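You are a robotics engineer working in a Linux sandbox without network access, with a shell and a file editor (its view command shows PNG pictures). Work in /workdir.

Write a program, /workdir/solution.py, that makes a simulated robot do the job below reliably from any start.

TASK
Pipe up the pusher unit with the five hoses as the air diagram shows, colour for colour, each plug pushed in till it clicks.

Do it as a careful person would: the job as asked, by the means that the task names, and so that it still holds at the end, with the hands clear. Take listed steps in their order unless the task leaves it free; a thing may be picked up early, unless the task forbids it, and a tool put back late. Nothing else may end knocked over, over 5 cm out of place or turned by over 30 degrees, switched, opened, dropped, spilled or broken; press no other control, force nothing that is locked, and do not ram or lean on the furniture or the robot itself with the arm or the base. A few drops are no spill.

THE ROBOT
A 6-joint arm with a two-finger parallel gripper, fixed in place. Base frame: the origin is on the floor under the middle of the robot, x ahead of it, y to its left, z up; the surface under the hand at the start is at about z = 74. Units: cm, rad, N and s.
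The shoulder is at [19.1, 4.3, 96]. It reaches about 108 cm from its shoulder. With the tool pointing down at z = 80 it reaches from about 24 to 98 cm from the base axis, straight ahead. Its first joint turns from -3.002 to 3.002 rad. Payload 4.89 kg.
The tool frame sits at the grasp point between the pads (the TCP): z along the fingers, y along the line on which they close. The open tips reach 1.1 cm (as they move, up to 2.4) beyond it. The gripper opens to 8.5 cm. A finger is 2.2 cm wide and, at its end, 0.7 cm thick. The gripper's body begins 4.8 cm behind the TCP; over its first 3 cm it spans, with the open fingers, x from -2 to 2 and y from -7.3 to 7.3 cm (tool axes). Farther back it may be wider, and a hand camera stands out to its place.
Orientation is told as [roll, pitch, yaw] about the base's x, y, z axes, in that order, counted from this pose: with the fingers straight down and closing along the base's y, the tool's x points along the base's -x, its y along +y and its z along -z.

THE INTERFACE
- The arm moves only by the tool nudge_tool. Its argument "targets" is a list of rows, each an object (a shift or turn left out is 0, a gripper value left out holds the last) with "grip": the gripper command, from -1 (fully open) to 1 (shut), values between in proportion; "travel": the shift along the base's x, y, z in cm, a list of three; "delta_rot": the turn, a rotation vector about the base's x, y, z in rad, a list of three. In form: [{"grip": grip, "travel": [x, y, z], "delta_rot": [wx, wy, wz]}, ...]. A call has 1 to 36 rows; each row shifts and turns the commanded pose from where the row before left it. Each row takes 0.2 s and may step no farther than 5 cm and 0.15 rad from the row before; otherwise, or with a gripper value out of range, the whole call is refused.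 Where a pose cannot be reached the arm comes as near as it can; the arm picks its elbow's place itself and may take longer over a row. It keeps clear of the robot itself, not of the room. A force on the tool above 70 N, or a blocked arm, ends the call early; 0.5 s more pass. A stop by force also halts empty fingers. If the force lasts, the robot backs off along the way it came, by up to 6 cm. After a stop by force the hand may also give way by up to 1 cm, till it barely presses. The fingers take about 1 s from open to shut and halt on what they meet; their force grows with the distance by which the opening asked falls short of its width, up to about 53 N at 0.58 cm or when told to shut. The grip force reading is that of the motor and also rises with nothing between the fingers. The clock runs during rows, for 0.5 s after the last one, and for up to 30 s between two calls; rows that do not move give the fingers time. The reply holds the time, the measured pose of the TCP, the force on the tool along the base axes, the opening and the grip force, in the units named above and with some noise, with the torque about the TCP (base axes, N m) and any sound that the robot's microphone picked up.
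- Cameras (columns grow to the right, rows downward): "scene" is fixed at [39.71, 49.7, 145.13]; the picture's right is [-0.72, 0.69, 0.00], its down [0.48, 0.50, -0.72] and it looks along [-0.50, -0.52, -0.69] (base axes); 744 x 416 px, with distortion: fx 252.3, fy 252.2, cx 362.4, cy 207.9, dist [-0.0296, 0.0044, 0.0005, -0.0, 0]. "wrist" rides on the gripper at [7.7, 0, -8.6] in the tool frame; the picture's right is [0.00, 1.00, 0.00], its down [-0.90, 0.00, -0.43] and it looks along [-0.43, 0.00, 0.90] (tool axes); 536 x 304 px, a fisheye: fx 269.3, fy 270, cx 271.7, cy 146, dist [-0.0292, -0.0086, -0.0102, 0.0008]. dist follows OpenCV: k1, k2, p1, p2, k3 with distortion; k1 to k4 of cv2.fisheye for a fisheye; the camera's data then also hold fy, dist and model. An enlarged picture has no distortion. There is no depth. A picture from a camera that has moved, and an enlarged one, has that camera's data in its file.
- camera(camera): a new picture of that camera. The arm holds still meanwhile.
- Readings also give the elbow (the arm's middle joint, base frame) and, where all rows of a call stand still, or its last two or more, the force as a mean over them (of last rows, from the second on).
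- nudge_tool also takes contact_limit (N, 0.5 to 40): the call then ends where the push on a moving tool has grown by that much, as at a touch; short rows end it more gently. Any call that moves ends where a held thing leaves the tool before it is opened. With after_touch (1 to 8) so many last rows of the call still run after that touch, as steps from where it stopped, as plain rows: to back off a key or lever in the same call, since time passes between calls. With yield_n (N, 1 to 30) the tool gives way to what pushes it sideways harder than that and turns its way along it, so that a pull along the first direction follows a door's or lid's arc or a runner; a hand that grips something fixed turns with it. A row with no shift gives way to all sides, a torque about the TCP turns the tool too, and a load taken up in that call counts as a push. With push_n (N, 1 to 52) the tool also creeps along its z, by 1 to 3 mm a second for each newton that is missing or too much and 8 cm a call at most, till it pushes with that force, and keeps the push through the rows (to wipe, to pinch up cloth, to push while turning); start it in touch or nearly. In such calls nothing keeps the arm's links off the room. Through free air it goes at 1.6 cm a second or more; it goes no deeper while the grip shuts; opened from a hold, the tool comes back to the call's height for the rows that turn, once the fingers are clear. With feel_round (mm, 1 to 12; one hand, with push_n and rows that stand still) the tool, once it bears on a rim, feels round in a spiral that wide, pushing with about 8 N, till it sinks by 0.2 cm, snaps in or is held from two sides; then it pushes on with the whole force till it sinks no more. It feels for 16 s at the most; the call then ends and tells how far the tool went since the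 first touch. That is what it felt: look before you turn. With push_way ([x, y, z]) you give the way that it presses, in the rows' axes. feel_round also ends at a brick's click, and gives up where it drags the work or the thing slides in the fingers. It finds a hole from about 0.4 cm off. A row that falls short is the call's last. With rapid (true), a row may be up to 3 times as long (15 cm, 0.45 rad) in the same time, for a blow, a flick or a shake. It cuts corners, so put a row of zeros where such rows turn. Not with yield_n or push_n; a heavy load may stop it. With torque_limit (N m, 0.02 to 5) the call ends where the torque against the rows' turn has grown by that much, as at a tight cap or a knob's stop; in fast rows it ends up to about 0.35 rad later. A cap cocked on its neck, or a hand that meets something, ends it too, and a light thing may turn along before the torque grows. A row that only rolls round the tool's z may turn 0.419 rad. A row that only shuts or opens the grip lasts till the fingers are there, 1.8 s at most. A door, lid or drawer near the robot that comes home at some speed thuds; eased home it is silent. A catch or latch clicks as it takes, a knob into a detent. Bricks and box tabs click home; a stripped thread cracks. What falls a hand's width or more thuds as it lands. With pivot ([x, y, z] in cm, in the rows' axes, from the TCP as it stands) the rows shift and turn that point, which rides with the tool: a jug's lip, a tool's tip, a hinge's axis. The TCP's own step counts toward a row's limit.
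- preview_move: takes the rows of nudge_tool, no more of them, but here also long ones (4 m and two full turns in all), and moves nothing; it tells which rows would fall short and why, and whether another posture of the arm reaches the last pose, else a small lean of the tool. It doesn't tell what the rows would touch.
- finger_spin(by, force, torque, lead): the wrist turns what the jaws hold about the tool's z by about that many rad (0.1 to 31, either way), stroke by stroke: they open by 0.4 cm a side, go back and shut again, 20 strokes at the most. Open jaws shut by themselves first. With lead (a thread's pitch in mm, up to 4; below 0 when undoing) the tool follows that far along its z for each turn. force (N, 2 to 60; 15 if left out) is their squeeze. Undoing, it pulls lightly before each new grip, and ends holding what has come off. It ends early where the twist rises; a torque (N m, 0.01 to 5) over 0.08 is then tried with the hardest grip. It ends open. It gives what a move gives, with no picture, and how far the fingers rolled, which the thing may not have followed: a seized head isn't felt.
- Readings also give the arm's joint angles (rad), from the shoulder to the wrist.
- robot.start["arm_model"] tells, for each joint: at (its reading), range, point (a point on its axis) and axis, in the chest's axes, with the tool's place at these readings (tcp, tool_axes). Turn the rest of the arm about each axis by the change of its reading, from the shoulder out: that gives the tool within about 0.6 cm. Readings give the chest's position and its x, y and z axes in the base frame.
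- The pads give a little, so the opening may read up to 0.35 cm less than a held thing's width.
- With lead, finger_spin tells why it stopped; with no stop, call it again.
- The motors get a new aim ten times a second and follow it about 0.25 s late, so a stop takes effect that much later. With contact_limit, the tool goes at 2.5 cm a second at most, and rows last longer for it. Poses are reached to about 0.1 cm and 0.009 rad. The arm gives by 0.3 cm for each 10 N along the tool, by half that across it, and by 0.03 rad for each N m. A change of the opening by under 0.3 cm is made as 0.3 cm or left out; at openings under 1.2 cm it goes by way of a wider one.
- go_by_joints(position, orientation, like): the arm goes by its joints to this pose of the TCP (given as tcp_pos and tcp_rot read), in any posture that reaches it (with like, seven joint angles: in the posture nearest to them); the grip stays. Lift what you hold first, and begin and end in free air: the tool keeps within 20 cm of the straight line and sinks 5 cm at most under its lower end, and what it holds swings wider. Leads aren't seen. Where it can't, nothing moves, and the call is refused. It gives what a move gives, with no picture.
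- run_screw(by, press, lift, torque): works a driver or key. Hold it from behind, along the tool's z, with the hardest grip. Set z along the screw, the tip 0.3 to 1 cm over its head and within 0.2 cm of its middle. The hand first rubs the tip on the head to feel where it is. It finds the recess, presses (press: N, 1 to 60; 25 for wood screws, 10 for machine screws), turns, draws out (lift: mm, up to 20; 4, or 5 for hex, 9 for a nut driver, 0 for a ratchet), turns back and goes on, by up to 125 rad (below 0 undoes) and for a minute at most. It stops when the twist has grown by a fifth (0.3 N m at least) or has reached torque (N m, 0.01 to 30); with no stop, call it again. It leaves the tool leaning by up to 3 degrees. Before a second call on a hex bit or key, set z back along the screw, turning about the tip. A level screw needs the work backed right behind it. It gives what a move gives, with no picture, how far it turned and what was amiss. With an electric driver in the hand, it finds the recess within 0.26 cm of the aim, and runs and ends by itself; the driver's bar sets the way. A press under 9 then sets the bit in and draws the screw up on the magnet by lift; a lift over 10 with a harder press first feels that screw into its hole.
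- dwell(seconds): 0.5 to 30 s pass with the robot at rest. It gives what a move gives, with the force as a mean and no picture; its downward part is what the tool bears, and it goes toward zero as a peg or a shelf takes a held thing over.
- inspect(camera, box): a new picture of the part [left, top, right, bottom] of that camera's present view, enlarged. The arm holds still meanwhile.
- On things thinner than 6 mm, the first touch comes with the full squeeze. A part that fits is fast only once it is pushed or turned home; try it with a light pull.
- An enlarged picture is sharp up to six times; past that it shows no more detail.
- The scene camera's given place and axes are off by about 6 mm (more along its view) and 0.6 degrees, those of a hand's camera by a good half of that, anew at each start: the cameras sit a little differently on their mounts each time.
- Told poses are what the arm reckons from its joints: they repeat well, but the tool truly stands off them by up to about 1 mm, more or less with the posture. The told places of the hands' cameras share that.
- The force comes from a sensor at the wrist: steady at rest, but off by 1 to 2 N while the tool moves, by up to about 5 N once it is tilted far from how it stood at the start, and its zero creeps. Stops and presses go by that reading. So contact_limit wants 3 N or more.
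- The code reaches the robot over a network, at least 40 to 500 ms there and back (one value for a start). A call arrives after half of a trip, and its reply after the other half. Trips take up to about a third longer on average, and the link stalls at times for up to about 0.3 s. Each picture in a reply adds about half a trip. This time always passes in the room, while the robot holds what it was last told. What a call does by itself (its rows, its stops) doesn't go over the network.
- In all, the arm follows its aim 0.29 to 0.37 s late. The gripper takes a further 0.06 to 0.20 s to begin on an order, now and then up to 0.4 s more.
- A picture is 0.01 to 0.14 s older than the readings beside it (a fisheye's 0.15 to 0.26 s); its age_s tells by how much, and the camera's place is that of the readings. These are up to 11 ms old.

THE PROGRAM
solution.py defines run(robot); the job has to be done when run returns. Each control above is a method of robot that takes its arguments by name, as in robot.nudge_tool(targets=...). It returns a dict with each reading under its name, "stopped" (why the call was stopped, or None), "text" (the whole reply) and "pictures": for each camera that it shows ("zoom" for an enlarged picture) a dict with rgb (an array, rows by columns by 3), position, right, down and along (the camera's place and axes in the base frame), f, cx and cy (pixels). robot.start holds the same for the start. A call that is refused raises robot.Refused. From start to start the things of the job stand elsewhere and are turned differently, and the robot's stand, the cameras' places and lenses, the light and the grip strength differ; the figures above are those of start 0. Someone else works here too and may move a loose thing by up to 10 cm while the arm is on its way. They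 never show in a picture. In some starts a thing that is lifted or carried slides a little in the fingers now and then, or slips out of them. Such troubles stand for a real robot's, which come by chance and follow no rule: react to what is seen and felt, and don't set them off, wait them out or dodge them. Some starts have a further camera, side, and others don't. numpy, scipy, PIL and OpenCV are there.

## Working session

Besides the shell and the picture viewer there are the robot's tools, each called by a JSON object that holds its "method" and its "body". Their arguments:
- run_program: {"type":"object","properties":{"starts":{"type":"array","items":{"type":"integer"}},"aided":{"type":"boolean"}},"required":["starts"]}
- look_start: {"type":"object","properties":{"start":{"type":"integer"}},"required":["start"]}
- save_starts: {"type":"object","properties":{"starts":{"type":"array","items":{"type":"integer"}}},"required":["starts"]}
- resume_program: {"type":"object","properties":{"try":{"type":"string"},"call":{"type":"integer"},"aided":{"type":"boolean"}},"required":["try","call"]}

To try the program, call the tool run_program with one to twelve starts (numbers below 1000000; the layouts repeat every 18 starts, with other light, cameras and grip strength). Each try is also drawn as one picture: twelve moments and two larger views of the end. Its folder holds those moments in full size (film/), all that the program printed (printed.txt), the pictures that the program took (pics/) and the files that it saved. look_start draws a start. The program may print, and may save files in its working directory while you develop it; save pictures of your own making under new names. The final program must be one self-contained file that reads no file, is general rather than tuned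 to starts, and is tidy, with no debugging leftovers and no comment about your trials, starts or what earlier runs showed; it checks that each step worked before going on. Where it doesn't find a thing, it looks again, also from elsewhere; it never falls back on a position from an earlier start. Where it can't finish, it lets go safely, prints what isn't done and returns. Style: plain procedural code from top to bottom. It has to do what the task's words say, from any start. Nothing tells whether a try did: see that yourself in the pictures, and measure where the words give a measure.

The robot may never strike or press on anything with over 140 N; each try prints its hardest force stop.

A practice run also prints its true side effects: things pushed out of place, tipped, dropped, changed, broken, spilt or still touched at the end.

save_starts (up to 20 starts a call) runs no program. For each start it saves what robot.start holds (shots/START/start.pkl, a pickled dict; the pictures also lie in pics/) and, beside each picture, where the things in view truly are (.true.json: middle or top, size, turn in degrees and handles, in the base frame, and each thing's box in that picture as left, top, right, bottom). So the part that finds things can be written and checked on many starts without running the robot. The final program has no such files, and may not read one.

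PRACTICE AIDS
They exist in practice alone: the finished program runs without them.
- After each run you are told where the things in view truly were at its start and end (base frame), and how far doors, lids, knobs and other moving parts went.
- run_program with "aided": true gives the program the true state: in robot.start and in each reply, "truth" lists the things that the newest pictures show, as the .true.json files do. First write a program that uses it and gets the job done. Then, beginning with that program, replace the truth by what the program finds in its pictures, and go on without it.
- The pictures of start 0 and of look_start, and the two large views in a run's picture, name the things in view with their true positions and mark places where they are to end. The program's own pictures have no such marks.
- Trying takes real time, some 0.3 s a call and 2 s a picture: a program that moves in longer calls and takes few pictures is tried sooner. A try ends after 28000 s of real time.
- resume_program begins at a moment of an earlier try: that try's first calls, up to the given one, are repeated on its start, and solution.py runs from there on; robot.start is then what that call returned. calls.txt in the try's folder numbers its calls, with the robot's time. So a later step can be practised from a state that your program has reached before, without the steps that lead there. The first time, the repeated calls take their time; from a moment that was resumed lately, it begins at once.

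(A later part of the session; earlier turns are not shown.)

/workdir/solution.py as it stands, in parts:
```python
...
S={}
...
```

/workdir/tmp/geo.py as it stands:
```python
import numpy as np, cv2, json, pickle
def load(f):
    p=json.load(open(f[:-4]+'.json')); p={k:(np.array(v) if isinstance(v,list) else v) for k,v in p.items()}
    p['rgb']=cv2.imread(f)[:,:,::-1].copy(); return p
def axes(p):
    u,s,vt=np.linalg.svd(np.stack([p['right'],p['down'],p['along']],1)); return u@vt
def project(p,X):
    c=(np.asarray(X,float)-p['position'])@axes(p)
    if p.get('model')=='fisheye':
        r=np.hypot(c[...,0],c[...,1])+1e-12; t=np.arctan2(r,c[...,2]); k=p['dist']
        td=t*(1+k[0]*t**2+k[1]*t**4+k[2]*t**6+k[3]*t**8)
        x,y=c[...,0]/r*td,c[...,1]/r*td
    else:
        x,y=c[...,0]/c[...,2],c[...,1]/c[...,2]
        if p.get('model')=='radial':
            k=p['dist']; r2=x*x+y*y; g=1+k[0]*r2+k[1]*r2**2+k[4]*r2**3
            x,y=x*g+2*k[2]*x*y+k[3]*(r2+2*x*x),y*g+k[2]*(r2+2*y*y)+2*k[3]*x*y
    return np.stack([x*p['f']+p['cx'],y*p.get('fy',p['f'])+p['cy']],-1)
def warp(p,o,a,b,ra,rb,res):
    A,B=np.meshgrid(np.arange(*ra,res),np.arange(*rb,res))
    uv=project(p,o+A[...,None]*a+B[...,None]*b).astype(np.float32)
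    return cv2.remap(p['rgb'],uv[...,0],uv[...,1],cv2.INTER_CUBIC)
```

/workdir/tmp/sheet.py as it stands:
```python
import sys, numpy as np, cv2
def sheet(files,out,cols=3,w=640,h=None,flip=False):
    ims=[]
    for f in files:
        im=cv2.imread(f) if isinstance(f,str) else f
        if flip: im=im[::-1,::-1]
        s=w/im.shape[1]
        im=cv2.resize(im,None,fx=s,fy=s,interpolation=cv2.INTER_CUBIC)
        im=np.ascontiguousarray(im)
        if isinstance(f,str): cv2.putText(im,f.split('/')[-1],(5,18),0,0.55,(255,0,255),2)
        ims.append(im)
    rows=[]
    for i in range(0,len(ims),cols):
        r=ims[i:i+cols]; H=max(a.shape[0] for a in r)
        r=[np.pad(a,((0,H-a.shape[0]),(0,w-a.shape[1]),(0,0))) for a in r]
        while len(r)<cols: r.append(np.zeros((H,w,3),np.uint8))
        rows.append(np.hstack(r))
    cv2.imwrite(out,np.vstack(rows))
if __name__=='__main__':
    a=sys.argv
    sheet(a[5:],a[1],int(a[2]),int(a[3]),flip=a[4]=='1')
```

```bash
cd /workdir
cat > tmp/m2.py <<'E'
import sys; sys.path.insert(0,'tmp')
from geo import *
from sheet import sheet
ims=[]
yaw=np.radians(-45); f=np.array([np.cos(yaw),np.sin(yaw),0]); l=np.array([-f[1],f[0],0])
for s in range(9):
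    p=pickle.load(open(f'runs/006_start{s}/over.pkl','rb'))['pictures']['wrist']
    ims.append(warp(p,np.array([0,0,74.7]),-l,-f,(-65,45),(-95,-40),0.2)[:,:,::-1])
sheet(ims,'tmp/s.png',3,550)
E
python3 tmp/m2.py
```

```text
(no output)
```

View /workdir/tmp/s.png

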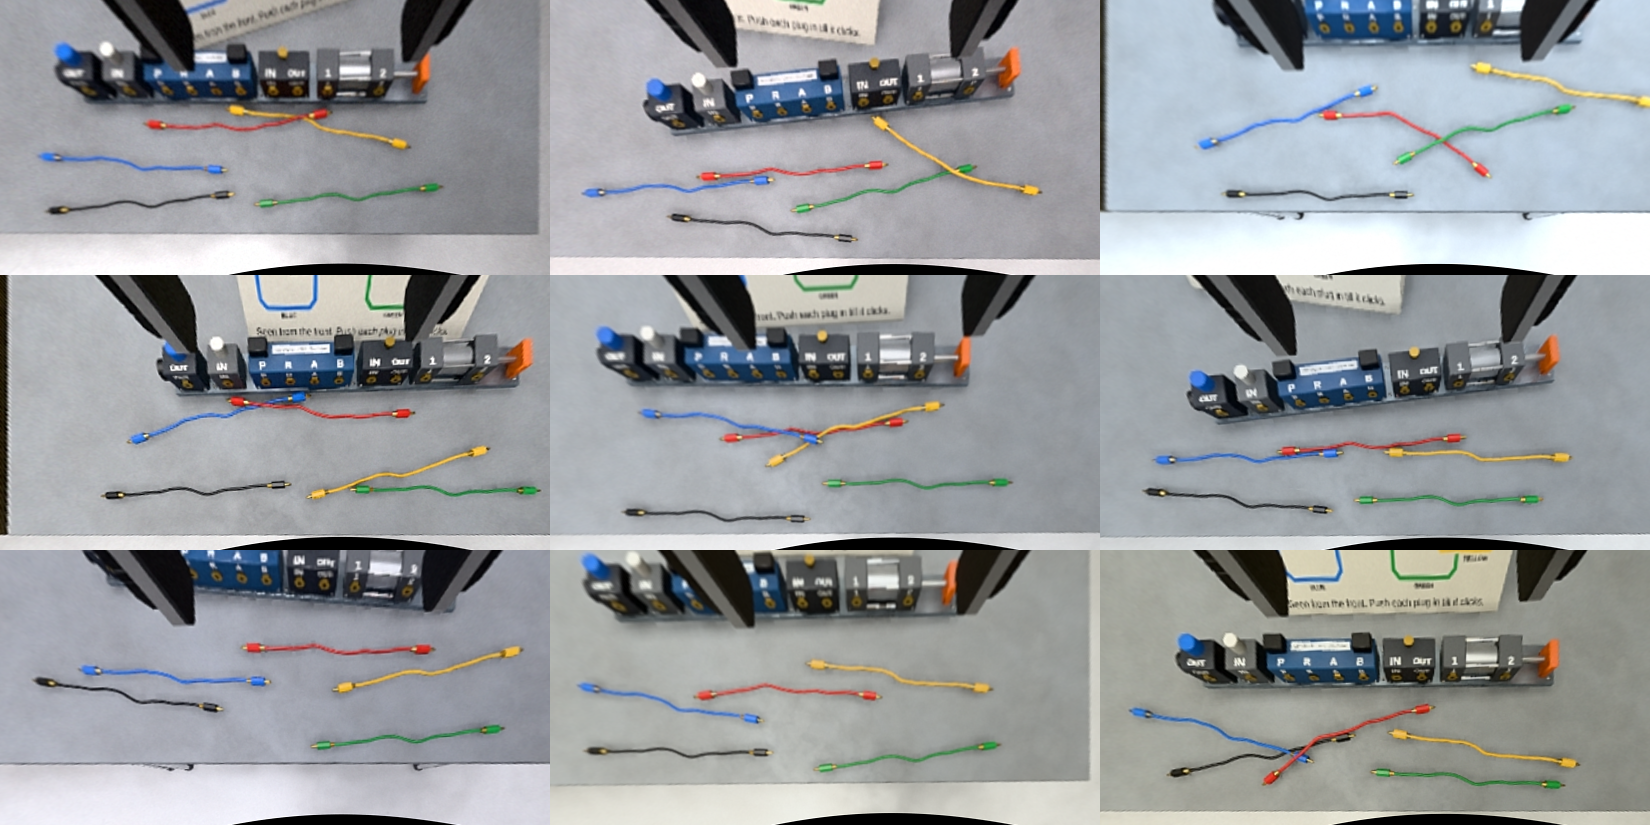

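```bash
cd /workdir
cat > tmp/m3.py <<'E'
import sys; sys.path.insert(0,'tmp')
from geo import *
def grid(w,res,x0,y0):
    w=w.copy()
    for k in np.arange(np.ceil(x0*2)/2,x0+w.shape[1]*res,0.5):
        x=int(round((k-x0)/res)); cv2.line(w,(x,0),(x,14),(255,0,255),1); cv2.putText(w,f'{k:g}',(x,26),0,0.4,(255,0,255),1)
    for k in np.arange(np.ceil(y0*2)/2,y0+w.shape[0]*res,0.5):
        y=int(round((k-y0)/res)); cv2.line(w,(0,y),(14,y),(255,0,255),1); cv2.putText(w,f'{k:g}',(16,y),0,0.4,(255,0,255),1)
    return w
py=np.radians(51); a=np.array([np.cos(py),np.sin(py),0]); b=np.array([-a[1],a[0],0]); P=np.array([46.7,-29.8,74.74]); z=np.array([0,0,1.])
p=load('runs/003_start0/pics/025_zoom.png')
w1=grid(warp(p,P,a,b,(-3.5,3),(-1.5,1.5),0.007),0.007,-3.5,-1.5)
c=np.array([65.1,-45.2,74]); yaw=-np.pi/4
f=np.array([np.cos(yaw),np.sin(yaw),0]); l=np.array([-f[1],f[0],0])
p=load('runs/005_start0/pics/017_zoom.png')
w2=grid(warp(p,c-f*3.8+l*1.65+z*4.5,-l,-z,(-1.5,1.5),(-1.5,1.5),0.007),0.007,-1.5,-1.5)
cv2.imwrite('tmp/s.png',np.hstack([w1,w2])[:,:,::-1])
E
python3 tmp/m3.py
```

```text
(no output)
```

View /workdir/tmp/s.png

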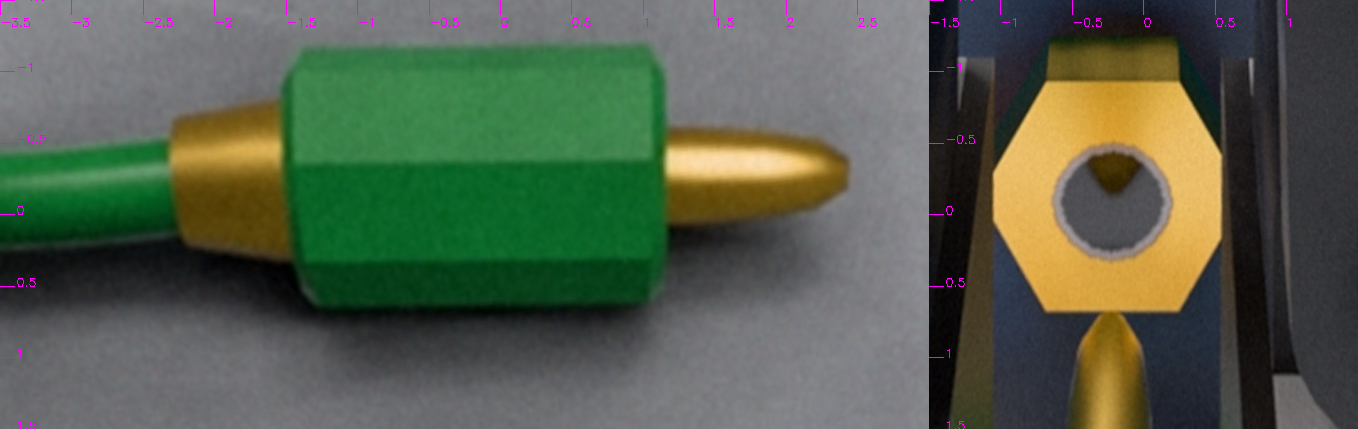

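```bash
mkdir -p /workdir/src; cd /workdir/src; cat > a_base.py <<'E'
"""Pipe up the pusher unit: read the air diagram and click each hose's plugs into their ports.

Lengths are in cm, angles in rad. A pose is [x, y, z, roll, pitch, yaw]. Once the unit is found,
poses are in its frame: x into the ports (their faces are at x = 0), y to the left along the unit,
z up from the bench. A plug's x runs toward its stem; the hand's x runs away from its camera.
"""
from collections import Counter

import cv2
import numpy as np
from scipy.optimize import least_squares
from scipy.spatial.transform import Rotation

COLOURS = ("blue", "black", "red", "green", "yellow")
BENCH_Z = 74.0

# The unit: its ports from left to right, as in the diagram.
PORT_NAMES = ("regulator OUT", "muffler IN", "valve P", "valve R", "valve A", "valve B",
              "throttle IN", "throttle OUT", "cylinder 1", "cylinder 2")
PORT_Y = np.array([30.4, 22.7, 15.5, 10.9, 6.3, 1.7, -4.4, -9.0, -14.6, -24.2])
PORT_Z = 4.5
PORTS = np.column_stack([np.zeros(10), PORT_Y, np.full(10, PORT_Z)])
HEX_RADIUS, RING_RADIUS = 0.95, 0.42

# A plug: (x, radius) outlines of its brass stem, octagonal body and brass ferrule.
STEM = ((1.05, 0.3), (1.6, 0.285), (2.05, 0.22), (2.35, 0.09))
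BODY = ((-1.55, 0.7), (-1.43, 0.8), (0.93, 0.8), (1.05, 0.7))
FERRULE = ((-2.35, 0.4), (-1.55, 0.5))
TIP_X, SEATED_X, PLUG_WIDTH = 2.35, -1.08, 1.48

# The hand: where a held plug's middle lies from the TCP, and the camera's place and tilt.
HOLD = np.array([0.15, 0.0, -1.8])
CAMERA = np.array([-7.7, 0.0, 8.6])
FULL_OPENING, RELEASE_OPENING = 8.5, 2.5
GIVE = 0.03  # cm for each N across the tool

state = {}


class Setback(Exception):
    """A step did not work out; the hand is to let go and look again."""


# ---------------------------------------------------------------- poses

def rotation(pose):
    return Rotation.from_euler("xyz", pose[3:]).as_matrix()


def place(pose, points):
    """Points given in the frame of pose, in the frame that pose is given in."""
    return np.asarray(points, float) @ rotation(pose).T + pose[:3]


def make_pose(position, matrix):
    return np.r_[position, Rotation.from_matrix(matrix).as_euler("xyz")]


def compose(outer, inner):
    return make_pose(place(outer, inner[:3]), rotation(outer) @ rotation(inner))


def invert(pose):
    return make_pose(-rotation(pose).T @ pose[:3], rotation(pose).T)


def wrap(angle):
    return (angle + np.pi) % (2 * np.pi) - np.pi


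# ---------------------------------------------------------------- moving

def hand_pose():
    """The measured pose of the hand; its yaw counts on past half a turn, as the wrist does."""
    reading = state["reading"]
    pose = compose(invert(state["frame"]), np.r_[reading["tcp_pos"], reading["tcp_rot"]])
    joints = reading["joint angles"]
    wound = joints[0] - joints[-1] - state["frame"][5]
    pose[5] = wound + wrap(pose[5] - wound)
    return pose


def force():
    reading = state["reading"]
    return np.array(reading.get("mean force", reading["contact_force"])) @ rotation(state["frame"])


def send(rows, **options):
    """Run rows of nudge_tool; tells whether they ran to their end."""
    for first in range(0, len(rows), 36):
        state["reading"] = state["robot"].nudge_tool(targets=rows[first:first + 36], **options)
        state["heard"] += str(state["reading"].get("heard", ""))
        if state["reading"]["stopped"]:
            return False
    return True


def rows_between(start, end, step):
    change = end - start
    count = int(np.ceil(max(np.linalg.norm(change[:3]) / step, np.abs(change[3:]).sum() / 0.13, 1)))
    to_base = rotation(state["frame"])
    rows = []
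    for k in range(count):
        turn = rotation(start + change * (k + 1) / count) @ rotation(start + change * k / count).T
        rows.append({"travel": (to_base @ change[:3] / count).tolist(),
                     "delta_rot": (to_base @ Rotation.from_matrix(turn).as_rotvec()).tolist()})
    return rows


def still(count):
    return [{"travel": [0.0, 0.0, 0.0]} for _ in range(count)]


def grip_value(opening):
    return float(np.clip(1 - 2 * opening / FULL_OPENING, -1, 1))


def move(*poses, step=4.0, opening=None, settle=0, **options):
    """Go through the poses in straight lines; tells whether nothing stopped the hand."""
    rows, start = [], hand_pose()
    for pose in poses:
        rows += rows_between(start, np.asarray(pose, float), step)
        start = np.asarray(pose, float)
    if opening is not None:
        rows[0]["grip"] = grip_value(opening)
    return send(rows + still(settle), **options)


def shift(travel, step=4.0, settle=0, **options):
    return move(hand_pose() + np.r_[travel, 0, 0, 0], step=step, settle=settle, **options)


def move_exactly(pose, point=(0, 0, 0), within=0.06):
    """Repeat a short move till a point of the hand stands where the pose puts it."""
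    for _ in range(4):
        if not move(pose, step=1.5, settle=2):
            return False
        if np.linalg.norm(place(hand_pose(), point) - place(pose, point)) < within:
            return True
    return np.linalg.norm(place(hand_pose(), point) - place(pose, point)) < 0.3


def set_opening(opening):
    send([{"grip": grip_value(opening)}])


def travel_to(pose, clear_z, **options):
    """Rise to clear_z, cross over and come down to the pose."""
    here, pose = hand_pose(), np.asarray(pose, float)
    way = [np.r_[end[:2], clear_z, end[3:]] for end in (here, pose) if end[2] < clear_z - 0.2]
    if not move(*way, pose, **options):
        raise Setback("the hand was stopped on its way")


# ---------------------------------------------------------------- pictures

def colour_maps(rgb, plug_px):
    """How much each pixel looks like each hose colour (about 0 to 1); yellow covers brass too."""
    image = cv2.GaussianBlur(rgb.astype(np.float32), (0, 0), 0.8)
    top, bottom = image.max(2), image.min(2)
    grey = (top - bottom < 0.25 * top) & (top > 60) & (top < 250)
    if grey.sum() > 500:
        cast = np.median(image[grey] / image[grey].mean(1, keepdims=True), axis=0)
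        image = image / cast
    r, g, b = cv2.split(image)
    scale = 0.5 * (image.max(2) + 25)
    maps = {"yellow": np.minimum(r - b, 1.6 * (g - b)) / scale,
            "red": (r - g - np.maximum(g - b, 0)) / scale,
            "green": 1.4 * (g - np.maximum(r, b)) / scale,
            "blue": (b - r - 2 * np.maximum(g - b, 0)) / scale}
    maps = {name: np.clip(values, 0, 1.3) for name, values in maps.items()}
    value = image.max(2)
    size = 2 * int(1.3 * plug_px) + 1
    around = cv2.morphologyEx(cv2.blur(value, (3, 3)), cv2.MORPH_CLOSE, np.ones((size, size), np.uint8))
    coloured = np.clip(2 * np.max(list(maps.values()), axis=0) - 0.8, 0, 1)
    maps["black"] = np.clip((0.75 - value / (around + 1)) / 0.4, 0, 1.3) * (1 - coloured)
    return maps


def told_camera(picture):
    u, _, vt = np.linalg.svd(np.column_stack([picture["right"], picture["down"], picture["along"]]))
    return np.asarray(picture["position"], float), u @ vt


def aim_view(view, mount, frame):
    """Put the view's camera where the mount's correction says, in the given frame."""
    position, axes = view["told"]
    to_frame = rotation(frame).T
    view["position"] = to_frame @ (position + axes @ mount[:3] - frame[:3])
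    view["axes"] = to_frame @ axes @ rotation(mount)
    return view


def make_view(picture, distance):
    """A picture with its camera and colour maps, for things about that far away."""
    view = {"told": told_camera(picture), "rgb": picture["rgb"],
            "f": np.array([picture["f"], picture.get("fy", picture["f"])]),
            "centre": np.array([picture["cx"], picture["cy"]]),
            "fisheye": picture["dist"] if picture.get("model") == "fisheye" else None,
            "maps": colour_maps(picture["rgb"], picture["f"] * PLUG_WIDTH / distance)}
    return aim_view(view, state["mount"], state["frame"])


def project(view, points):
    local = (np.asarray(points, float) - view["position"]) @ view["axes"]
    if view["fisheye"] is None:
        flat = local[..., :2] / np.maximum(local[..., 2:], 1e-3)
    else:
        radius = np.linalg.norm(local[..., :2], axis=-1, keepdims=True) + 1e-9
        angle = np.arctan2(radius, local[..., 2:])
        flat = local[..., :2] / radius * angle * np.polyval(np.r_[view["fisheye"][::-1], 1], angle ** 2)
    return flat * view["f"] + view["centre"]


def sample(image, pixels):
    """The image at an array of pixel positions; 0 outside it."""
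    flat = pixels.reshape(-1, 2).astype(np.float32)
    padded = np.pad(flat, ((0, -len(flat) % 1024), (0, 0))).reshape(-1, 1024, 2)
    values = cv2.remap(image, padded, None, cv2.INTER_LINEAR)
    return values.reshape(-1, *image.shape[2:])[:len(flat)].reshape(pixels.shape[:-1] + image.shape[2:])


def level_grid(x_range, y_range, z, cell):
    x, y = np.meshgrid(np.arange(*x_range, cell), np.arange(*y_range, cell), indexing="ij")
    return np.stack([x, y, np.full_like(x, z)], axis=-1)


def wide_view(distance):
    return make_view(state["robot"].camera(camera="wrist")["pictures"]["wrist"], distance)


def zoom_view(target, span):
    """An enlarged wrist picture that spans about so many cm round the target."""
    hand, lens = hand_pose(), dict(state["lens"])
    lens["position"], lens["axes"] = place(hand, lens["position"]), rotation(hand) @ lens["axes"]
    distance = np.linalg.norm(target - lens["position"])
    size = np.array(lens["rgb"].shape[1::-1])
    side = int(np.clip(lens["f"][0] * span / distance, 90, size.min()))
    corner = np.clip(project(lens, target) - side / 2, 0, size - side).astype(int)
    box = [int(v) for v in np.r_[corner, corner + side]]
    view = make_view(state["robot"].inspect(camera="wrist", box=box)["pictures"]["zoom"], distance)
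    view["hand"] = hand
    return view


def pose_to_see(target, distance, slant, angles=(0, 0, 0)):
    """The hand's pose with the target that far from the camera, slant ahead of the fingers' way."""
    ahead = CAMERA + distance * np.array([np.sin(slant), 0, -np.cos(slant)])
    return np.r_[target - rotation(np.r_[0, 0, 0, angles]) @ ahead, angles]


# ---------------------------------------------------------------- fitting outlines to pictures

def find_edges(image, pixels, normals, reach):
    """Along each outward normal: how far off the image falls most steeply, and how clearly."""
    steps = np.arange(-reach - 2, reach + 2.01, 0.5)
    along = np.column_stack([-normals[:, 1], normals[:, 0]])
    line = pixels[:, None] + steps[:, None] * normals[:, None]
    profile = np.mean([sample(image, line + side * along[:, None]) for side in (-1.5, 0, 1.5)], axis=0)
    fall = profile[:, :-6] - profile[:, 6:]
    offsets = steps[3:-3]
    best = np.argmax(fall * (1 - 0.4 * (offsets / reach) ** 2), axis=1)
    near = np.abs(offsets - offsets[best][:, None]) <= 2
    peak = fall[np.arange(len(best)), best]
    weights = near * np.maximum(fall - 0.5 * peak[:, None], 0) + 1e-9
    inside = np.all((pixels > 3) & (pixels < np.array(image.shape[::-1]) - 4), axis=1)
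    return (weights * offsets).sum(1) / weights.sum(1), np.clip((peak - 0.08) / 0.25, 0, 1) * inside


def fit_outline(views, outline, pose, spread, reaches, prior=None):
    """Move the pose till the model's outline lies on the edges in all views.

    spread says how far each part of the pose may stray from the prior; reaches are the search
    widths in cm, pass by pass. Gives the pose and the share of the outline that found its edge.
    """
    prior = np.r_[pose if prior is None else prior, 0]
    spread = np.r_[spread, 1.0]
    fit = np.r_[pose, 0]  # the last value is how many pixels blur adds to every shape
    for reach in reaches:
        found = []
        for view in views:
            px_per_cm = view["f"][0] / np.linalg.norm(fit[:3] - view["position"])
            for colour, points, normals in outline(view, fit[:6]):
                pixels = project(view, place(fit[:6], points))
                offsets, clear = find_edges(view["maps"][colour], pixels, normals, max(reach * px_per_cm, 2.5))
                found.append((view, points, normals, pixels + offsets[:, None] * normals, clear))
        clear = np.concatenate([item[4] for item in found])

        def misses(values):
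            return np.concatenate([((project(v, place(values[:6], p)) - seen) * n).sum(1) + values[6]
                                   for v, p, n, seen, _ in found])

        tolerance = max(0.3 * reach * px_per_cm, 1.0)
        for _ in range(5):
            miss = misses(fit)
            slopes = np.column_stack([(misses(fit + 1e-4 * unit) - miss) / 1e-4 for unit in np.eye(7)])
            weights = 0.2 * clear / (1 + (miss / tolerance) ** 2) ** 2 / tolerance ** 2
            fit = fit - np.linalg.solve(slopes.T @ (weights[:, None] * slopes) + np.diag(spread ** -2),
                                        slopes.T @ (weights * miss) + (fit - prior) / spread ** 2)
    return fit[:6], float(np.mean((np.abs(misses(fit)) < 2) * (clear > 0.3)))

E
cat > b_unit.py <<'E'

# ---------------------------------------------------------------- the unit and its diagram

def port_outline(view, pose):
    """The rim of a port's bore, and those edges of its hexagon that no side face adjoins."""
    angles = np.arange(36) * np.pi / 18
    outward = np.column_stack([0 * angles, np.cos(angles), np.sin(angles)])
    points, ways = [RING_RADIUS * outward], [-outward]
    corners = HEX_RADIUS * outward[::6]
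    for one, other, way in zip(corners, np.roll(corners, -1, axis=0), outward[3::6]):
        if (view["position"] - pose[:3]) @ way < 0:
            points.append(np.linspace(one, other, 10)[1:-1])
            ways.append(np.tile(way, (8, 1)))
    points, ways = np.concatenate(points), np.concatenate(ways)
    pixels = project(view, place(pose, points))
    along = project(view, place(pose, points + 0.01 * np.cross([1, 0, 0], ways))) - pixels
    normals = np.column_stack([-along[:, 1], along[:, 0]]) / np.linalg.norm(along, axis=1, keepdims=True)
    away = project(view, place(pose, points + 0.01 * ways)) - pixels
    return [("yellow", points, normals * np.sign((normals * away).sum(1, keepdims=True)))]


def measure_port(view, guess, search, depth_spread):
    """The middle of the port's face near the guess, or None."""
    cell = 0.04
    side = np.arange(-1.2 - search, 1.2 + search + cell / 2, cell)
    y, z = np.meshgrid(side, side)
    grid = guess + np.stack([0 * y, y, z], axis=-1)
    face = sample(view["maps"]["yellow"], project(view, grid))
    rim = int(round(search / cell))
    y, z = np.abs(y[rim:-rim, rim:-rim]), np.abs(z[rim:-rim, rim:-rim])
    shape = (np.maximum(z, 0.866 * y + 0.5 * z) < 0.866 * HEX_RADIUS) & (np.hypot(y, z) > RING_RADIUS)
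    _, match, _, (column, row) = cv2.minMaxLoc(cv2.matchTemplate(face, shape.astype(np.float32), cv2.TM_CCOEFF_NORMED))
    if match < 0.45:
        return None
    start = np.r_[guess + cell * np.array([0, column - rim, row - rim]), 0, 0, 0]
    pose, share = fit_outline([view], port_outline, start, [depth_spread, 1, 1, 1e-5, 1e-5, 1e-5], (0.25, 0.12, 0.06, 0.04))
    return pose[:3] if share > 0.55 else None


def spot_unit(view):
    """The unit's frame from the row of brass ports in a wide view from above, or None."""
    cell = 0.2
    x, y = view["position"][:2]
    grid = level_grid((x - 80, x + 80), (y - 80, y + 80), BENCH_Z + PORT_Z, cell)
    brass = sample(view["maps"]["yellow"], project(view, grid))
    blobs = cv2.GaussianBlur(brass, (0, 0), 0.65 / cell) - cv2.GaussianBlur(brass, (0, 0), 1.6 / cell)
    peaks = (blobs == cv2.dilate(blobs, np.ones((11, 11), np.uint8))) & (blobs > 0.06)
    spots = (grid[peaks] @ [1, 1j, 0])[np.argsort(-blobs[peaks])[:90]]
    ports, camera = 1j * PORT_Y, x + 1j * y
    best = (0, None, None)
    for i, j in ((0, 5), (1, 6), (2, 7), (3, 8), (4, 9), (2, 5), (5, 8)):
        turns = (spots[None] - spots[:, None]) / (ports[j] - ports[i])
        for a, b in np.argwhere(np.abs(np.abs(turns) - 1) < 0.08):
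            turn = turns[a, b]
            origin = spots[a] - turn * ports[i]
            gaps = np.abs((origin + turn * ports)[:, None] - spots).min(1)
            score = np.clip(1.5 - gaps / 0.7, 0, 1).sum()
            if score > best[0] and ((camera - origin) / turn).real < 0:
                best = (score, origin, turn)
    score, origin, turn = best
    if score < 6.3:
        return None
    eye = view["position"]
    middle = eye + (np.array([origin.real, origin.imag, BENCH_Z + PORT_Z]) - eye) / abs(turn)
    return np.r_[middle - [0, 0, PORT_Z], 0, 0, np.angle(turn)]


def search_unit():
    """Look round from above, beginning in the direction where the hand starts."""
    start = hand_pose()
    for radius in (52, 64):
        for swing in (0, -0.5, 0.5, -1.0, 1.0, -1.5, 1.5):
            bearing = np.arctan2(start[1], start[0]) + swing
            while abs(bearing - np.arctan2(*hand_pose()[1::-1])) > 0.7:
                now = np.arctan2(*hand_pose()[1::-1])
                between = now + 0.5 * np.sign(bearing - now)
                move([radius * np.cos(between), radius * np.sin(between), BENCH_Z + 38, 0, 0, between])
            travel_to([radius * np.cos(bearing), radius * np.sin(bearing), BENCH_Z + 38, 0, -0.3, bearing],
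                      BENCH_Z + 38, settle=2, opening=FULL_OPENING)
            frame = spot_unit(wide_view(55))
            if frame is not None:
                state["frame"] = frame
                if calibrate():
                    return
                travel_to([-25, 0, 38, 0, 0, 0], 20)
                state["frame"], state["mount"] = np.zeros(6), np.zeros(6)
    raise Setback("the pusher unit was not found")


def adjust(sightings):
    """The frame and the camera mount's correction that best explain all sightings of ports."""
    def misses(values):
        frame = np.r_[values[:3], 0, 0, values[3]]
        off = [(project(aim_view(view, values[4:], frame), PORTS[port]) - pixel) * scale
               for view, port, pixel, scale in sightings]
        return np.r_[np.concatenate(off) / 0.04, values[4:7] / 0.3, values[7:] / 0.006, (values[3] - rough[3]) / 0.03]

    rough = np.r_[state["frame"][[0, 1, 2, 5]], state["mount"]]
    result = least_squares(misses, rough, loss="soft_l1", f_scale=2.0, x_scale="jac")
    state["frame"], state["mount"] = np.r_[result.x[:3], 0, 0, result.x[3]], result.x[4:]
    return 0.04 * np.median(np.abs(result.fun[:2 * len(sightings)]))


def calibrate():
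    """Measure the ports from several sides: this fixes the unit's frame and the camera's mount."""
    sightings, miss = [], np.inf
    for y, distance, angles in ((2, 30, (0, -0.5, 0)), (-12, 25, (0, -0.4, 0.6)), (-19, 25, (0, -0.6, -0.2)),
                                (-2, 22, (0, -0.2, -0.7)), (9, 22, (0, -0.8, 0.1)), (12, 22, (0, -0.2, 0.7)),
                                (23, 25, (0, -0.4, 0.3)), (19, 25, (0, -0.4, -0.5))):
        target = np.array([0, y, PORT_Z])
        travel_to(pose_to_see(target, distance, 0.45, angles), 0, settle=2)
        view = zoom_view(target, 15)
        for port in np.flatnonzero(np.abs(PORT_Y - y) < 8):
            seen = measure_port(view, PORTS[port], 1.6, 0.5)
            if seen is not None:
                scale = np.linalg.norm(seen - view["position"]) / view["f"][0]
                sightings.append((view, port, project(view, seen), scale))
        if len(sightings) < 2:
            return False
        miss = adjust(sightings)
    return len(sightings) >= 12 and miss < 0.1


def wiring_in(view):
    """The colour of the line at each port of the diagram, left to right, or None.

    Just under the row of ports, a cut across the sheet meets ten lines, two of each colour.
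    """
    rgb = cv2.GaussianBlur(view["rgb"], (0, 0), 0.8)
    paper = cv2.morphologyEx(rgb.max(2), cv2.MORPH_CLOSE, np.ones((25, 25), np.uint8))
    strength = np.stack([view["maps"][colour] for colour in COLOURS])
    labels = np.where(strength.max(0) > 0.55, strength.argmax(0) + 1, 0).astype(np.uint8)
    labels[(labels == 0) & (rgb.min(2) < 0.35 * np.percentile(paper, 75))] = 6
    height, width = labels.shape
    votes = Counter()
    for degrees in range(-24, 25, 3):
        turn = cv2.getRotationMatrix2D((width / 2, height / 2), 180 + degrees, 1)
        for line in cv2.warpAffine(labels, turn, (width, height), flags=cv2.INTER_NEAREST):
            cuts = np.flatnonzero(np.diff(np.r_[0, line > 0, 0].astype(int))).reshape(-1, 2)
            runs = [(np.bincount(line[a:b]).argmax() - 1, b - a) for a, b in cuts if b - a >= 3]
            for first in range(len(runs) - 9):
                colours, widths = zip(*runs[first:first + 10])
                if sorted(colours) == sorted(2 * list(range(5))) and max(widths) <= 2.2 * min(widths):
                    votes[tuple(COLOURS[k] for k in colours)] += 1
    ranked = votes.most_common(2) + [(None, 0)] * 2
    return ranked[0][0] if ranked[0][1] >= max(15, 3 * ranked[1][1]) else None


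def read_diagram():
    """Look at the sheet behind the unit till two pictures agree on the wiring."""
    readings = Counter()
    for y, z, distance in ((0, 12, 50), (0, 14, 44), (10, 12, 50), (-10, 12, 50), (20, 14, 55), (-20, 14, 55), (0, 18, 60)):
        target = np.array([22.0, y, z])
        travel_to(pose_to_see(target, distance, 0.2, (0, -0.95, 0)), 0, settle=2)
        wiring = wiring_in(zoom_view(target, 46))
        readings[wiring] += 1
        if wiring and readings[wiring] == 2:
            return wiring
    raise Setback("the air diagram could not be read")

E
cat > dev_head.py <<'E'

# ---- dev
import pickle, time as _time
LOG=open('log.txt','w')
def log(*a):
    print(f"[{state.get('calls',0)} {state['reading']['time']:.0f}s]",*[np.round(x,3).tolist() if isinstance(x,(np.ndarray,float)) else x for x in a],file=LOG,flush=True)
class Spy:
    def __init__(s,r): s.r=r; s.start=r.start; s.Refused=r.Refused
    def __getattr__(s,n):
        def f(**k):
            o=getattr(s.r,n)(**k); state['calls']=state.get('calls',0)+1
            if o.get('truth'): state['truth']=o['truth']
            if o.get('pictures'):
                pickle.dump(dict(pic={a:b for a,b in list(o['pictures'].values())[0].items() if a!='rgb'},png=cv2.imencode('.png',list(o['pictures'].values())[0]['rgb'])[1],frame=state['frame'],mount=state['mount'],hand=hand_pose(),truth=o.get('truth'),args=k),open(f"v{state['calls']:04d}.pkl",'wb'))
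            if o.get('stopped'): log('   stopped:',o['stopped'][:70])
            if o.get('heard'): log('   heard:',o['heard'])
            return o
        return f
def true_plugs(colour):
    out=[]
    for t in state.get('truth',[]):
        if t['name']==colour+' hose plug':
            out.append(np.r_[place(invert(state['frame']),t['centre']),t['tilt']-90,np.degrees(wrap(2*(np.radians(t['yaw']+90)-state['frame'][5]))/2)].round(2).tolist())
    return out
E
cat > t1.py <<'E'
def run(robot):
    robot=Spy(robot)
    state.update(robot=robot,reading=robot.start,frame=np.zeros(6),mount=np.zeros(6),heard="")
    lens=make_view(robot.start['pictures']['wrist'],40); hand=hand_pose()
    lens['position'],lens['axes']=place(invert(hand),lens['position']),rotation(hand).T@lens['axes']
    state['lens']=lens
    try:
        search_unit(); log(state['frame'],state['mount'])
        log(read_diagram())
    except Setback as e: log(e)
    travel_to([-23,0,41,0,0.12,0],0,settle=2,opening=2.5)
    wide_view(50)
    for y in (36,0,-36): zoom_view(np.array([-22.,y,0]),44)
E
cat a_base.py b_unit.py dev_head.py t1.py > ../solution.py; cd ..; cat > tmp/t_spot.py <<'E'
import sys,pickle; sys.path.insert(0,'/workdir'); import os; os.chdir('/workdir/tmp')
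import solution as S, numpy as np, time
S.state.update(frame=np.zeros(6),mount=np.zeros(6))
for s in range(9):
    p=pickle.load(open(f'../runs/006_start{s}/over.pkl','rb'))['pictures']['wrist']
    t=time.time(); fr=S.spot_unit(S.make_view(p,55)); print(s,None if fr is None else fr.round(2),round(time.time()-t,1))
sys.path.insert(0,'.'); from geo import load
for n in ['003','004']:
    print(S.wiring_in(S.make_view(load(f'../runs/003_start0/pics/{n}_zoom.png'),55)))
E
python3 tmp/t_spot.py
```

```text
0 [ 63.47 -43.02  72.9    0.     0.    -0.79] 0.2
1 [ 56.1  -46.35  73.42   0.     0.    -0.67] 0.1
2 [ 63.8  -58.95  73.42   0.     0.    -0.78] 0.1
3 [ 48.45 -54.3   72.92   0.     0.    -0.76] 0.1
4 [ 63.66 -40.78  72.67   0.     0.    -0.79] 0.1
5 [ 55.78 -43.7   72.77   0.     0.    -0.66] 0.1
6 [ 67.15 -53.99  74.06   0.     0.    -0.86] 0.1
7 [ 71.21 -45.4   72.91   0.     0.    -0.77] 0.1
8 [ 55.03 -41.1   73.86   0.     0.    -0.78] 0.1
('blue', 'black', 'blue', 'black', 'red', 'green', 'red', 'yellow', 'green', 'yellow')
None
```

{"method": "run_program", "body": {"starts": [8,10], "aided": true}}

```text
start 8: the program ran to its end; ended at 36 s after 27 calls; force stops 0; side effects: none; picture: runs/007_start8/film.png
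truly, at the start (base frame, cm): blue hose middle [70.1, -12.9, 74.5]; blue hose plug middle [84.3, -4.2, 74.7], turned -57.0 degrees; blue hose plug middle [55.2, -20.6, 74.8], turned -72.0 degrees; black hose middle [61.4, -15.2, 74.4]; black hose plug middle [70.6, -1.2, 74.7], turned -33.0 degrees; black hose plug middle [52.3, -29.2, 74.7], turned -33.0 degrees; red hose middle [52.6, -29.3, 75.3]; red hose plug middle [56.7, -13.4, 74.9], turned -33.0 degrees; red hose plug middle [45.1, -44.2, 74.7], turned -35.0 degrees; green hose middle [29.4, -40.6, 74.4]; green hose plug middle [42.1, -29.6, 74.7], turned -49.0 degrees; green hose plug middle [16.7, -51.6, 74.7], turned -49.0 degrees; yellow hose middle [31.3, -46.9, 74.4]; yellow hose plug middle [45.1, -37.3, 74.7], turned -55.0 degrees; yellow hose plug middle [17.7, -56.6, 74.7], turned -55.0 degrees
truly, at the end (base frame, cm): blue hose middle [70.1, -12.9, 74.5]; blue hose plug middle [84.3, -4.2, 74.7], turned -57.0 degrees; blue hose plug middle [55.2, -20.6, 74.8], turned -72.0 degrees; black hose middle [61.4, -15.2, 74.4]; black hose plug middle [70.6, -1.2, 74.7], turned -33.0 degrees; black hose plug middle [52.3, -29.2, 74.7], turned -33.0 degrees; red hose middle [52.6, -29.3, 75.3]; red hose plug middle [56.7, -13.4, 74.9], turned -33.0 degrees; red hose plug middle [45.1, -44.2, 74.7], turned -35.0 degrees; green hose middle [29.4, -40.6, 74.4]; green hose plug middle [42.1, -29.6, 74.7], turned -49.0 degrees; green hose plug middle [16.7, -51.6, 74.7], turned -49.0 degrees; yellow hose middle [31.3, -46.9, 74.4]; yellow hose plug middle [45.1, -37.3, 74.7], turned -55.0 degrees; yellow hose plug middle [17.7, -56.6, 74.7], turned -55.0 degrees

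start 10: the program ran to its end; ended at 42 s after 27 calls; force stops 0; side effects: none; picture: runs/007_start10/film.png
truly, at the start (base frame, cm): blue hose middle [79.3, -25.0, 74.4]; blue hose plug middle [91.0, -13.1, 74.7], turned -43.0 degrees; blue hose plug middle [67.1, -36.6, 74.7], turned -48.0 degrees; black hose middle [77.3, -6.9, 74.4]; black hose plug middle [89.1, 4.6, 74.7], turned -37.0 degrees; black hose plug middle [63.1, -15.6, 74.7], turned -65.0 degrees; red hose middle [72.8, -33.8, 74.5]; red hose plug middle [83.1, -20.5, 74.8], turned -43.0 degrees; red hose plug middle [61.7, -46.4, 74.7], turned -44.0 degrees; green hose middle [50.2, -44.6, 74.4]; green hose plug middle [59.9, -31.0, 74.7], turned -35.0 degrees; green hose plug middle [40.5, -58.3, 74.7], turned -35.0 degrees; yellow hose middle [39.8, -49.6, 74.4]; yellow hose plug middle [48.9, -35.5, 74.7], turned -33.0 degrees; yellow hose plug middle [30.8, -63.7, 74.7], turned -33.0 degrees; pusher unit middle [74.2, -46.6, 78.8], turned -131.0 degrees
truly, at the end (base frame, cm): blue hose middle [79.3, -25.0, 74.4]; blue hose plug middle [91.0, -13.1, 74.7], turned -43.0 degrees; blue hose plug middle [67.1, -36.6, 74.7], turned -48.0 degrees; black hose middle [77.3, -6.9, 74.4]; black hose plug middle [89.1, 4.6, 74.7], turned -37.0 degrees; black hose plug middle [63.1, -15.6, 74.7], turned -65.0 degrees; red hose middle [72.8, -33.8, 74.5]; red hose plug middle [83.1, -20.5, 74.8], turned -43.0 degrees; red hose plug middle [61.7, -46.4, 74.7], turned -44.0 degrees; green hose middle [50.2, -44.6, 74.4]; green hose plug middle [59.9, -31.0, 74.7], turned -35.0 degrees; green hose plug middle [40.5, -58.3, 74.7], turned -35.0 degrees; yellow hose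 middle [39.8, -49.6, 74.4]; yellow hose plug middle [48.9, -35.5, 74.7], turned -33.0 degrees; yellow hose plug middle [30.8, -63.7, 74.7], turned -33.0 degrees
```

```bash
cd /workdir; cat runs/007_start{8,10}/log.txt
cat > tmp/dv.py <<'E'
import sys,pickle,glob,os,cv2,numpy as np,types
sys.path.insert(0,'/workdir/tmp')
from sheet import sheet
np.set_printoptions(precision=3,suppress=True,linewidth=170)
S=types.ModuleType('S')
exec(compile(''.join(open(f).read() for f in sorted(glob.glob('/workdir/src/[a-e]_*.py'))),'S','exec'),S.__dict__)
def raw(f):
    d=pickle.load(open(f,'rb')); d['pic']['rgb']=cv2.imdecode(d['png'],1); return d
def view(f,dist=25,frame=None,mount=None):
    d=raw(f); S.state.update(frame=d['frame'] if frame is None else frame,mount=d['mount'] if mount is None else mount)
    v=S.make_view(d['pic'],dist); v['hand']=d['hand']; v['truth']=d['truth']; return v
def files(run): return sorted(glob.glob(f'/workdir/runs/{run}/v*.pkl'))
def show(fs,cols=4,w=380,out='/workdir/tmp/s.png'):
    ims=[]
    for f in fs:
        im=np.ascontiguousarray(raw(f)['pic']['rgb'][::-1,::-1,::-1]); cv2.putText(im,os.path.basename(f)[1:5],(5,25),0,0.9,(255,0,255),2); ims.append(im)
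    sheet(ims,out,cols,w)
if __name__=='__main__':
    run=sys.argv[1]; lo,hi=int(sys.argv[2]),int(sys.argv[3])
    show([f for f in files(run) if lo<=int(f[-8:-4])<=hi],int(sys.argv[4]) if len(sys.argv)>4 else 4,int(sys.argv[5]) if len(sys.argv)>5 else 380)
E
python3 tmp/dv.py 007_start10 0 100 5 300
```

```text
[18 27s] [54.829, -40.876, 74.305, 0.0, 0.0, -0.784] [0.095, 0.013, 0.234, -0.0, -0.008, 0.004]
[22 32s] ('blue', 'black', 'blue', 'black', 'red', 'green', 'red', 'yellow', 'green', 'yellow')
[18 30s] [71.21, -44.119, 74.288, 0.0, 0.0, -0.724] [0.37, 0.412, -0.387, 0.004, -0.01, -0.0]
[22 36s] ('blue', 'black', 'blue', 'black', 'red', 'green', 'red', 'yellow', 'green', 'yellow')
```

View /workdir/tmp/s.png

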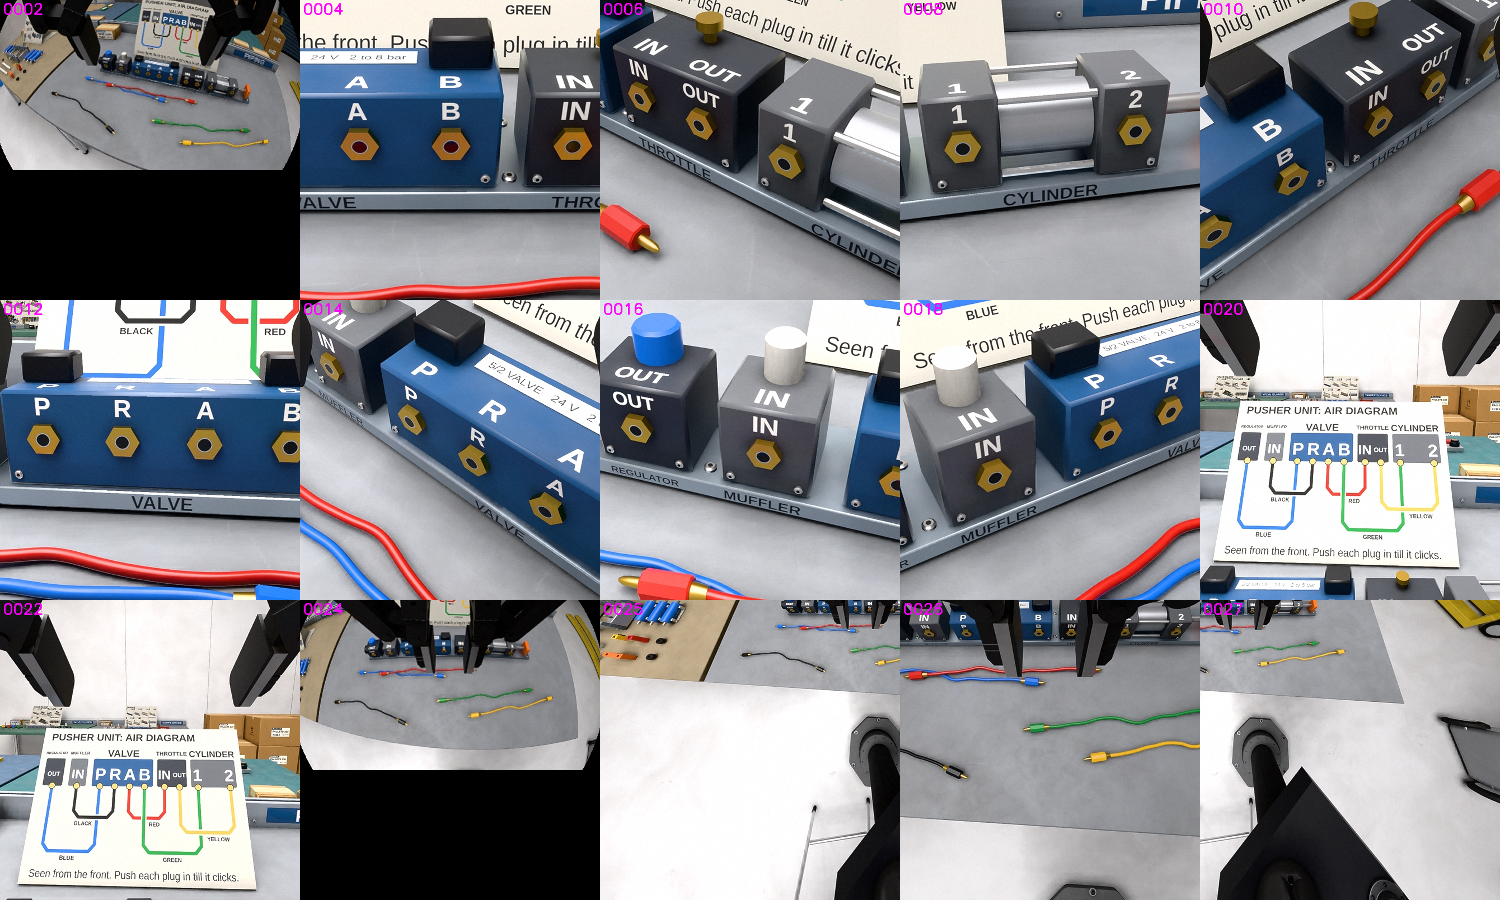

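```bash
cd /workdir; cat > tmp/ba.py <<'E'
from dv import *
from scipy.optimize import least_squares
for run in sys.argv[1:]:
    fs=files(run); last=raw(fs[-1]); fr,mo=last['frame'],last['mount']
    sg=[]
    for f in fs[1:9]:
        v=view(f,25,fr,mo)
        for k in range(10):
            px=S.project(v,S.PORTS[k])
            if px.min()<50 or px.max()>486: continue
            s=S.measure_port(v,S.PORTS[k],1.0,0.5)
            if s is None: print(f[-8:],k,'none'); continue
            ray=(S.PORTS[k]-v['position']); d=np.linalg.norm(ray); ray/=d
            e=s-S.PORTS[k]
            print(f[-8:],k,'lat',(e-ray*(e@ray)).round(2),'depth %.2f of %.0f'%(e@ray,d))
            sg.append((v,k,S.project(v,s),d/v['f'][0]))
    def mis(x):
        frame=np.r_[x[:3],0,0,x[3]]; P=S.PORTS.copy(); P[:,1]+=x[10:20]; P[:,0]+=x[20:]
        off=[(S.project(S.aim_view(v,x[4:10],frame),P[k])-px)*sc for v,k,px,sc in sg]
        return np.r_[np.concatenate(off)/0.02,x[4:7]/0.3,x[7:10]/0.006,x[10:20]/0.3,x[20:]/0.1]
    r=least_squares(mis,np.r_[fr[[0,1,2,5]],mo,np.zeros(20)],x_scale='jac')
    print(r.x[:10],'\n',r.x[10:20],'\n',r.x[20:],'\nrms',0.02*r.fun[:2*len(sg)].std(),'sd',np.sqrt(np.diag(np.linalg.inv(r.jac.T@r.jac)))[:10])
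E
cd tmp; python3 ba.py 007_start8 007_start10
```

```text
0004.pkl 4 lat [-0.   -0.03 -0.01] depth 0.01 of 29
0004.pkl 5 lat [-0.01  0.01 -0.01] depth -0.04 of 29
0004.pkl 6 lat [-0.01 -0.   -0.01] depth -0.40 of 29
0006.pkl 6 lat [-0.07  0.18  0.13] depth -0.22 of 29
0006.pkl 7 lat [-0.09  0.27  0.13] depth -0.27 of 26
0006.pkl 8 lat [-0.07  0.35  0.1 ] depth -0.14 of 24
0008.pkl 8 lat [0.01 0.45 0.01] depth -0.57 of 25
0008.pkl 9 lat [ 0.1   0.26 -0.04] depth -0.65 of 27
0010.pkl 5 lat [ 0.04  0.1  -0.01] depth 0.17 of 21
0010.pkl 6 lat [ 0.01  0.03 -0.01] depth -0.66 of 23
0010.pkl 7 lat [-0.  0. -0.] depth -0.52 of 26
0012.pkl 2 lat [ 0.   -0.01 -0.01] depth -0.11 of 23
0012.pkl 3 lat [ 0.   -0.01 -0.  ] depth -0.27 of 22
0012.pkl 4 lat [-0.   -0.04 -0.  ] depth -0.39 of 22
0014.pkl 2 lat [ 0.04 -0.05 -0.01] depth 0.19 of 23
0014.pkl 3 lat [ 0.02 -0.03 -0.  ] depth 0.10 of 21
0014.pkl 4 lat [ 0.   -0.02 -0.  ] depth 0.20 of 20
0016.pkl 1 lat [ 0.05 -0.38 -0.07] depth -0.47 of 25
0018.pkl 1 lat [-0.08 -0.39  0.05] depth -0.44 of 24
0018.pkl 2 lat [-0.14 -0.33  0.11] depth 0.15 of 26
0018.pkl 3 lat [-0.19 -0.32  0.15] depth 0.29 of 29
[ 54.837 -40.742  74.009  -0.783  -0.271  -0.256   0.882   0.001   0.009   0.004] 
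 [-0.    -0.493 -0.295 -0.192 -0.089 -0.002  0.111  0.222  0.322  0.414] 
 [ 0.    -0.008  0.01   0.01   0.014 -0.009 -0.017 -0.015 -0.002  0.017] 
rms 0.009946246336985206 sd [0.075 0.076 0.044 0.002 0.044 0.047 0.039 0.002 0.002 0.001]
0004.pkl 4 lat [ 0.   -0.01 -0.  ] depth 0.13 of 29
0004.pkl 5 lat [ 0.    0.04 -0.  ] depth 0.09 of 29
0006.pkl 6 lat [-0.08  0.18  0.12] depth 0.18 of 29
0006.pkl 7 lat [-0.09  0.28  0.14] depth 0.05 of 26
0006.pkl 8 lat [-0.07  0.37  0.1 ] depth 0.07 of 24
0008.pkl 8 lat [0.02 0.45 0.01] depth -0.40 of 25
0008.pkl 9 lat [ 0.12  0.32 -0.05] depth -0.54 of 27
0010.pkl 5 lat [ 0.04  0.11 -0.01] depth 0.32 of 21
0010.pkl 6 lat [ 0.03  0.07 -0.03] depth -0.31 of 23
0010.pkl 7 none
0012.pkl 2 lat [ 0.03 -0.08 -0.01] depth -0.00 of 24
0012.pkl 3 lat [ 0.01 -0.07 -0.01] depth -0.07 of 23
0012.pkl 4 lat [-0.   -0.05  0.  ] depth -0.11 of 22
0014.pkl 2 lat [ 0.02 -0.05 -0.02] depth 0.27 of 24
0014.pkl 3 lat [ 0.   -0.02 -0.01] depth 0.27 of 22
0014.pkl 4 lat [-0.01 -0.   -0.01] depth 0.40 of 21
0016.pkl 1 lat [ 0.07 -0.4  -0.04] depth -0.32 of 25
0018.pkl 1 lat [-0.08 -0.34  0.04] depth -0.10 of 24
0018.pkl 2 lat [-0.11 -0.24  0.07] depth 0.37 of 27
0018.pkl 3 lat [-0.13 -0.2   0.08] depth 0.49 of 29
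[ 71.243 -43.997  74.11   -0.723   0.159   0.193   0.018   0.003  -0.     -0.001] 
 [ 0.    -0.484 -0.281 -0.189 -0.1    0.004  0.109  0.231  0.32   0.391] 
 [ 0.     0.013  0.    -0.003 -0.009  0.001 -0.01  -0.004 -0.002  0.014] 
rms 0.009622220177416265 sd [0.072 0.08  0.045 0.002 0.051 0.053 0.044 0.002 0.002 0.001]
```

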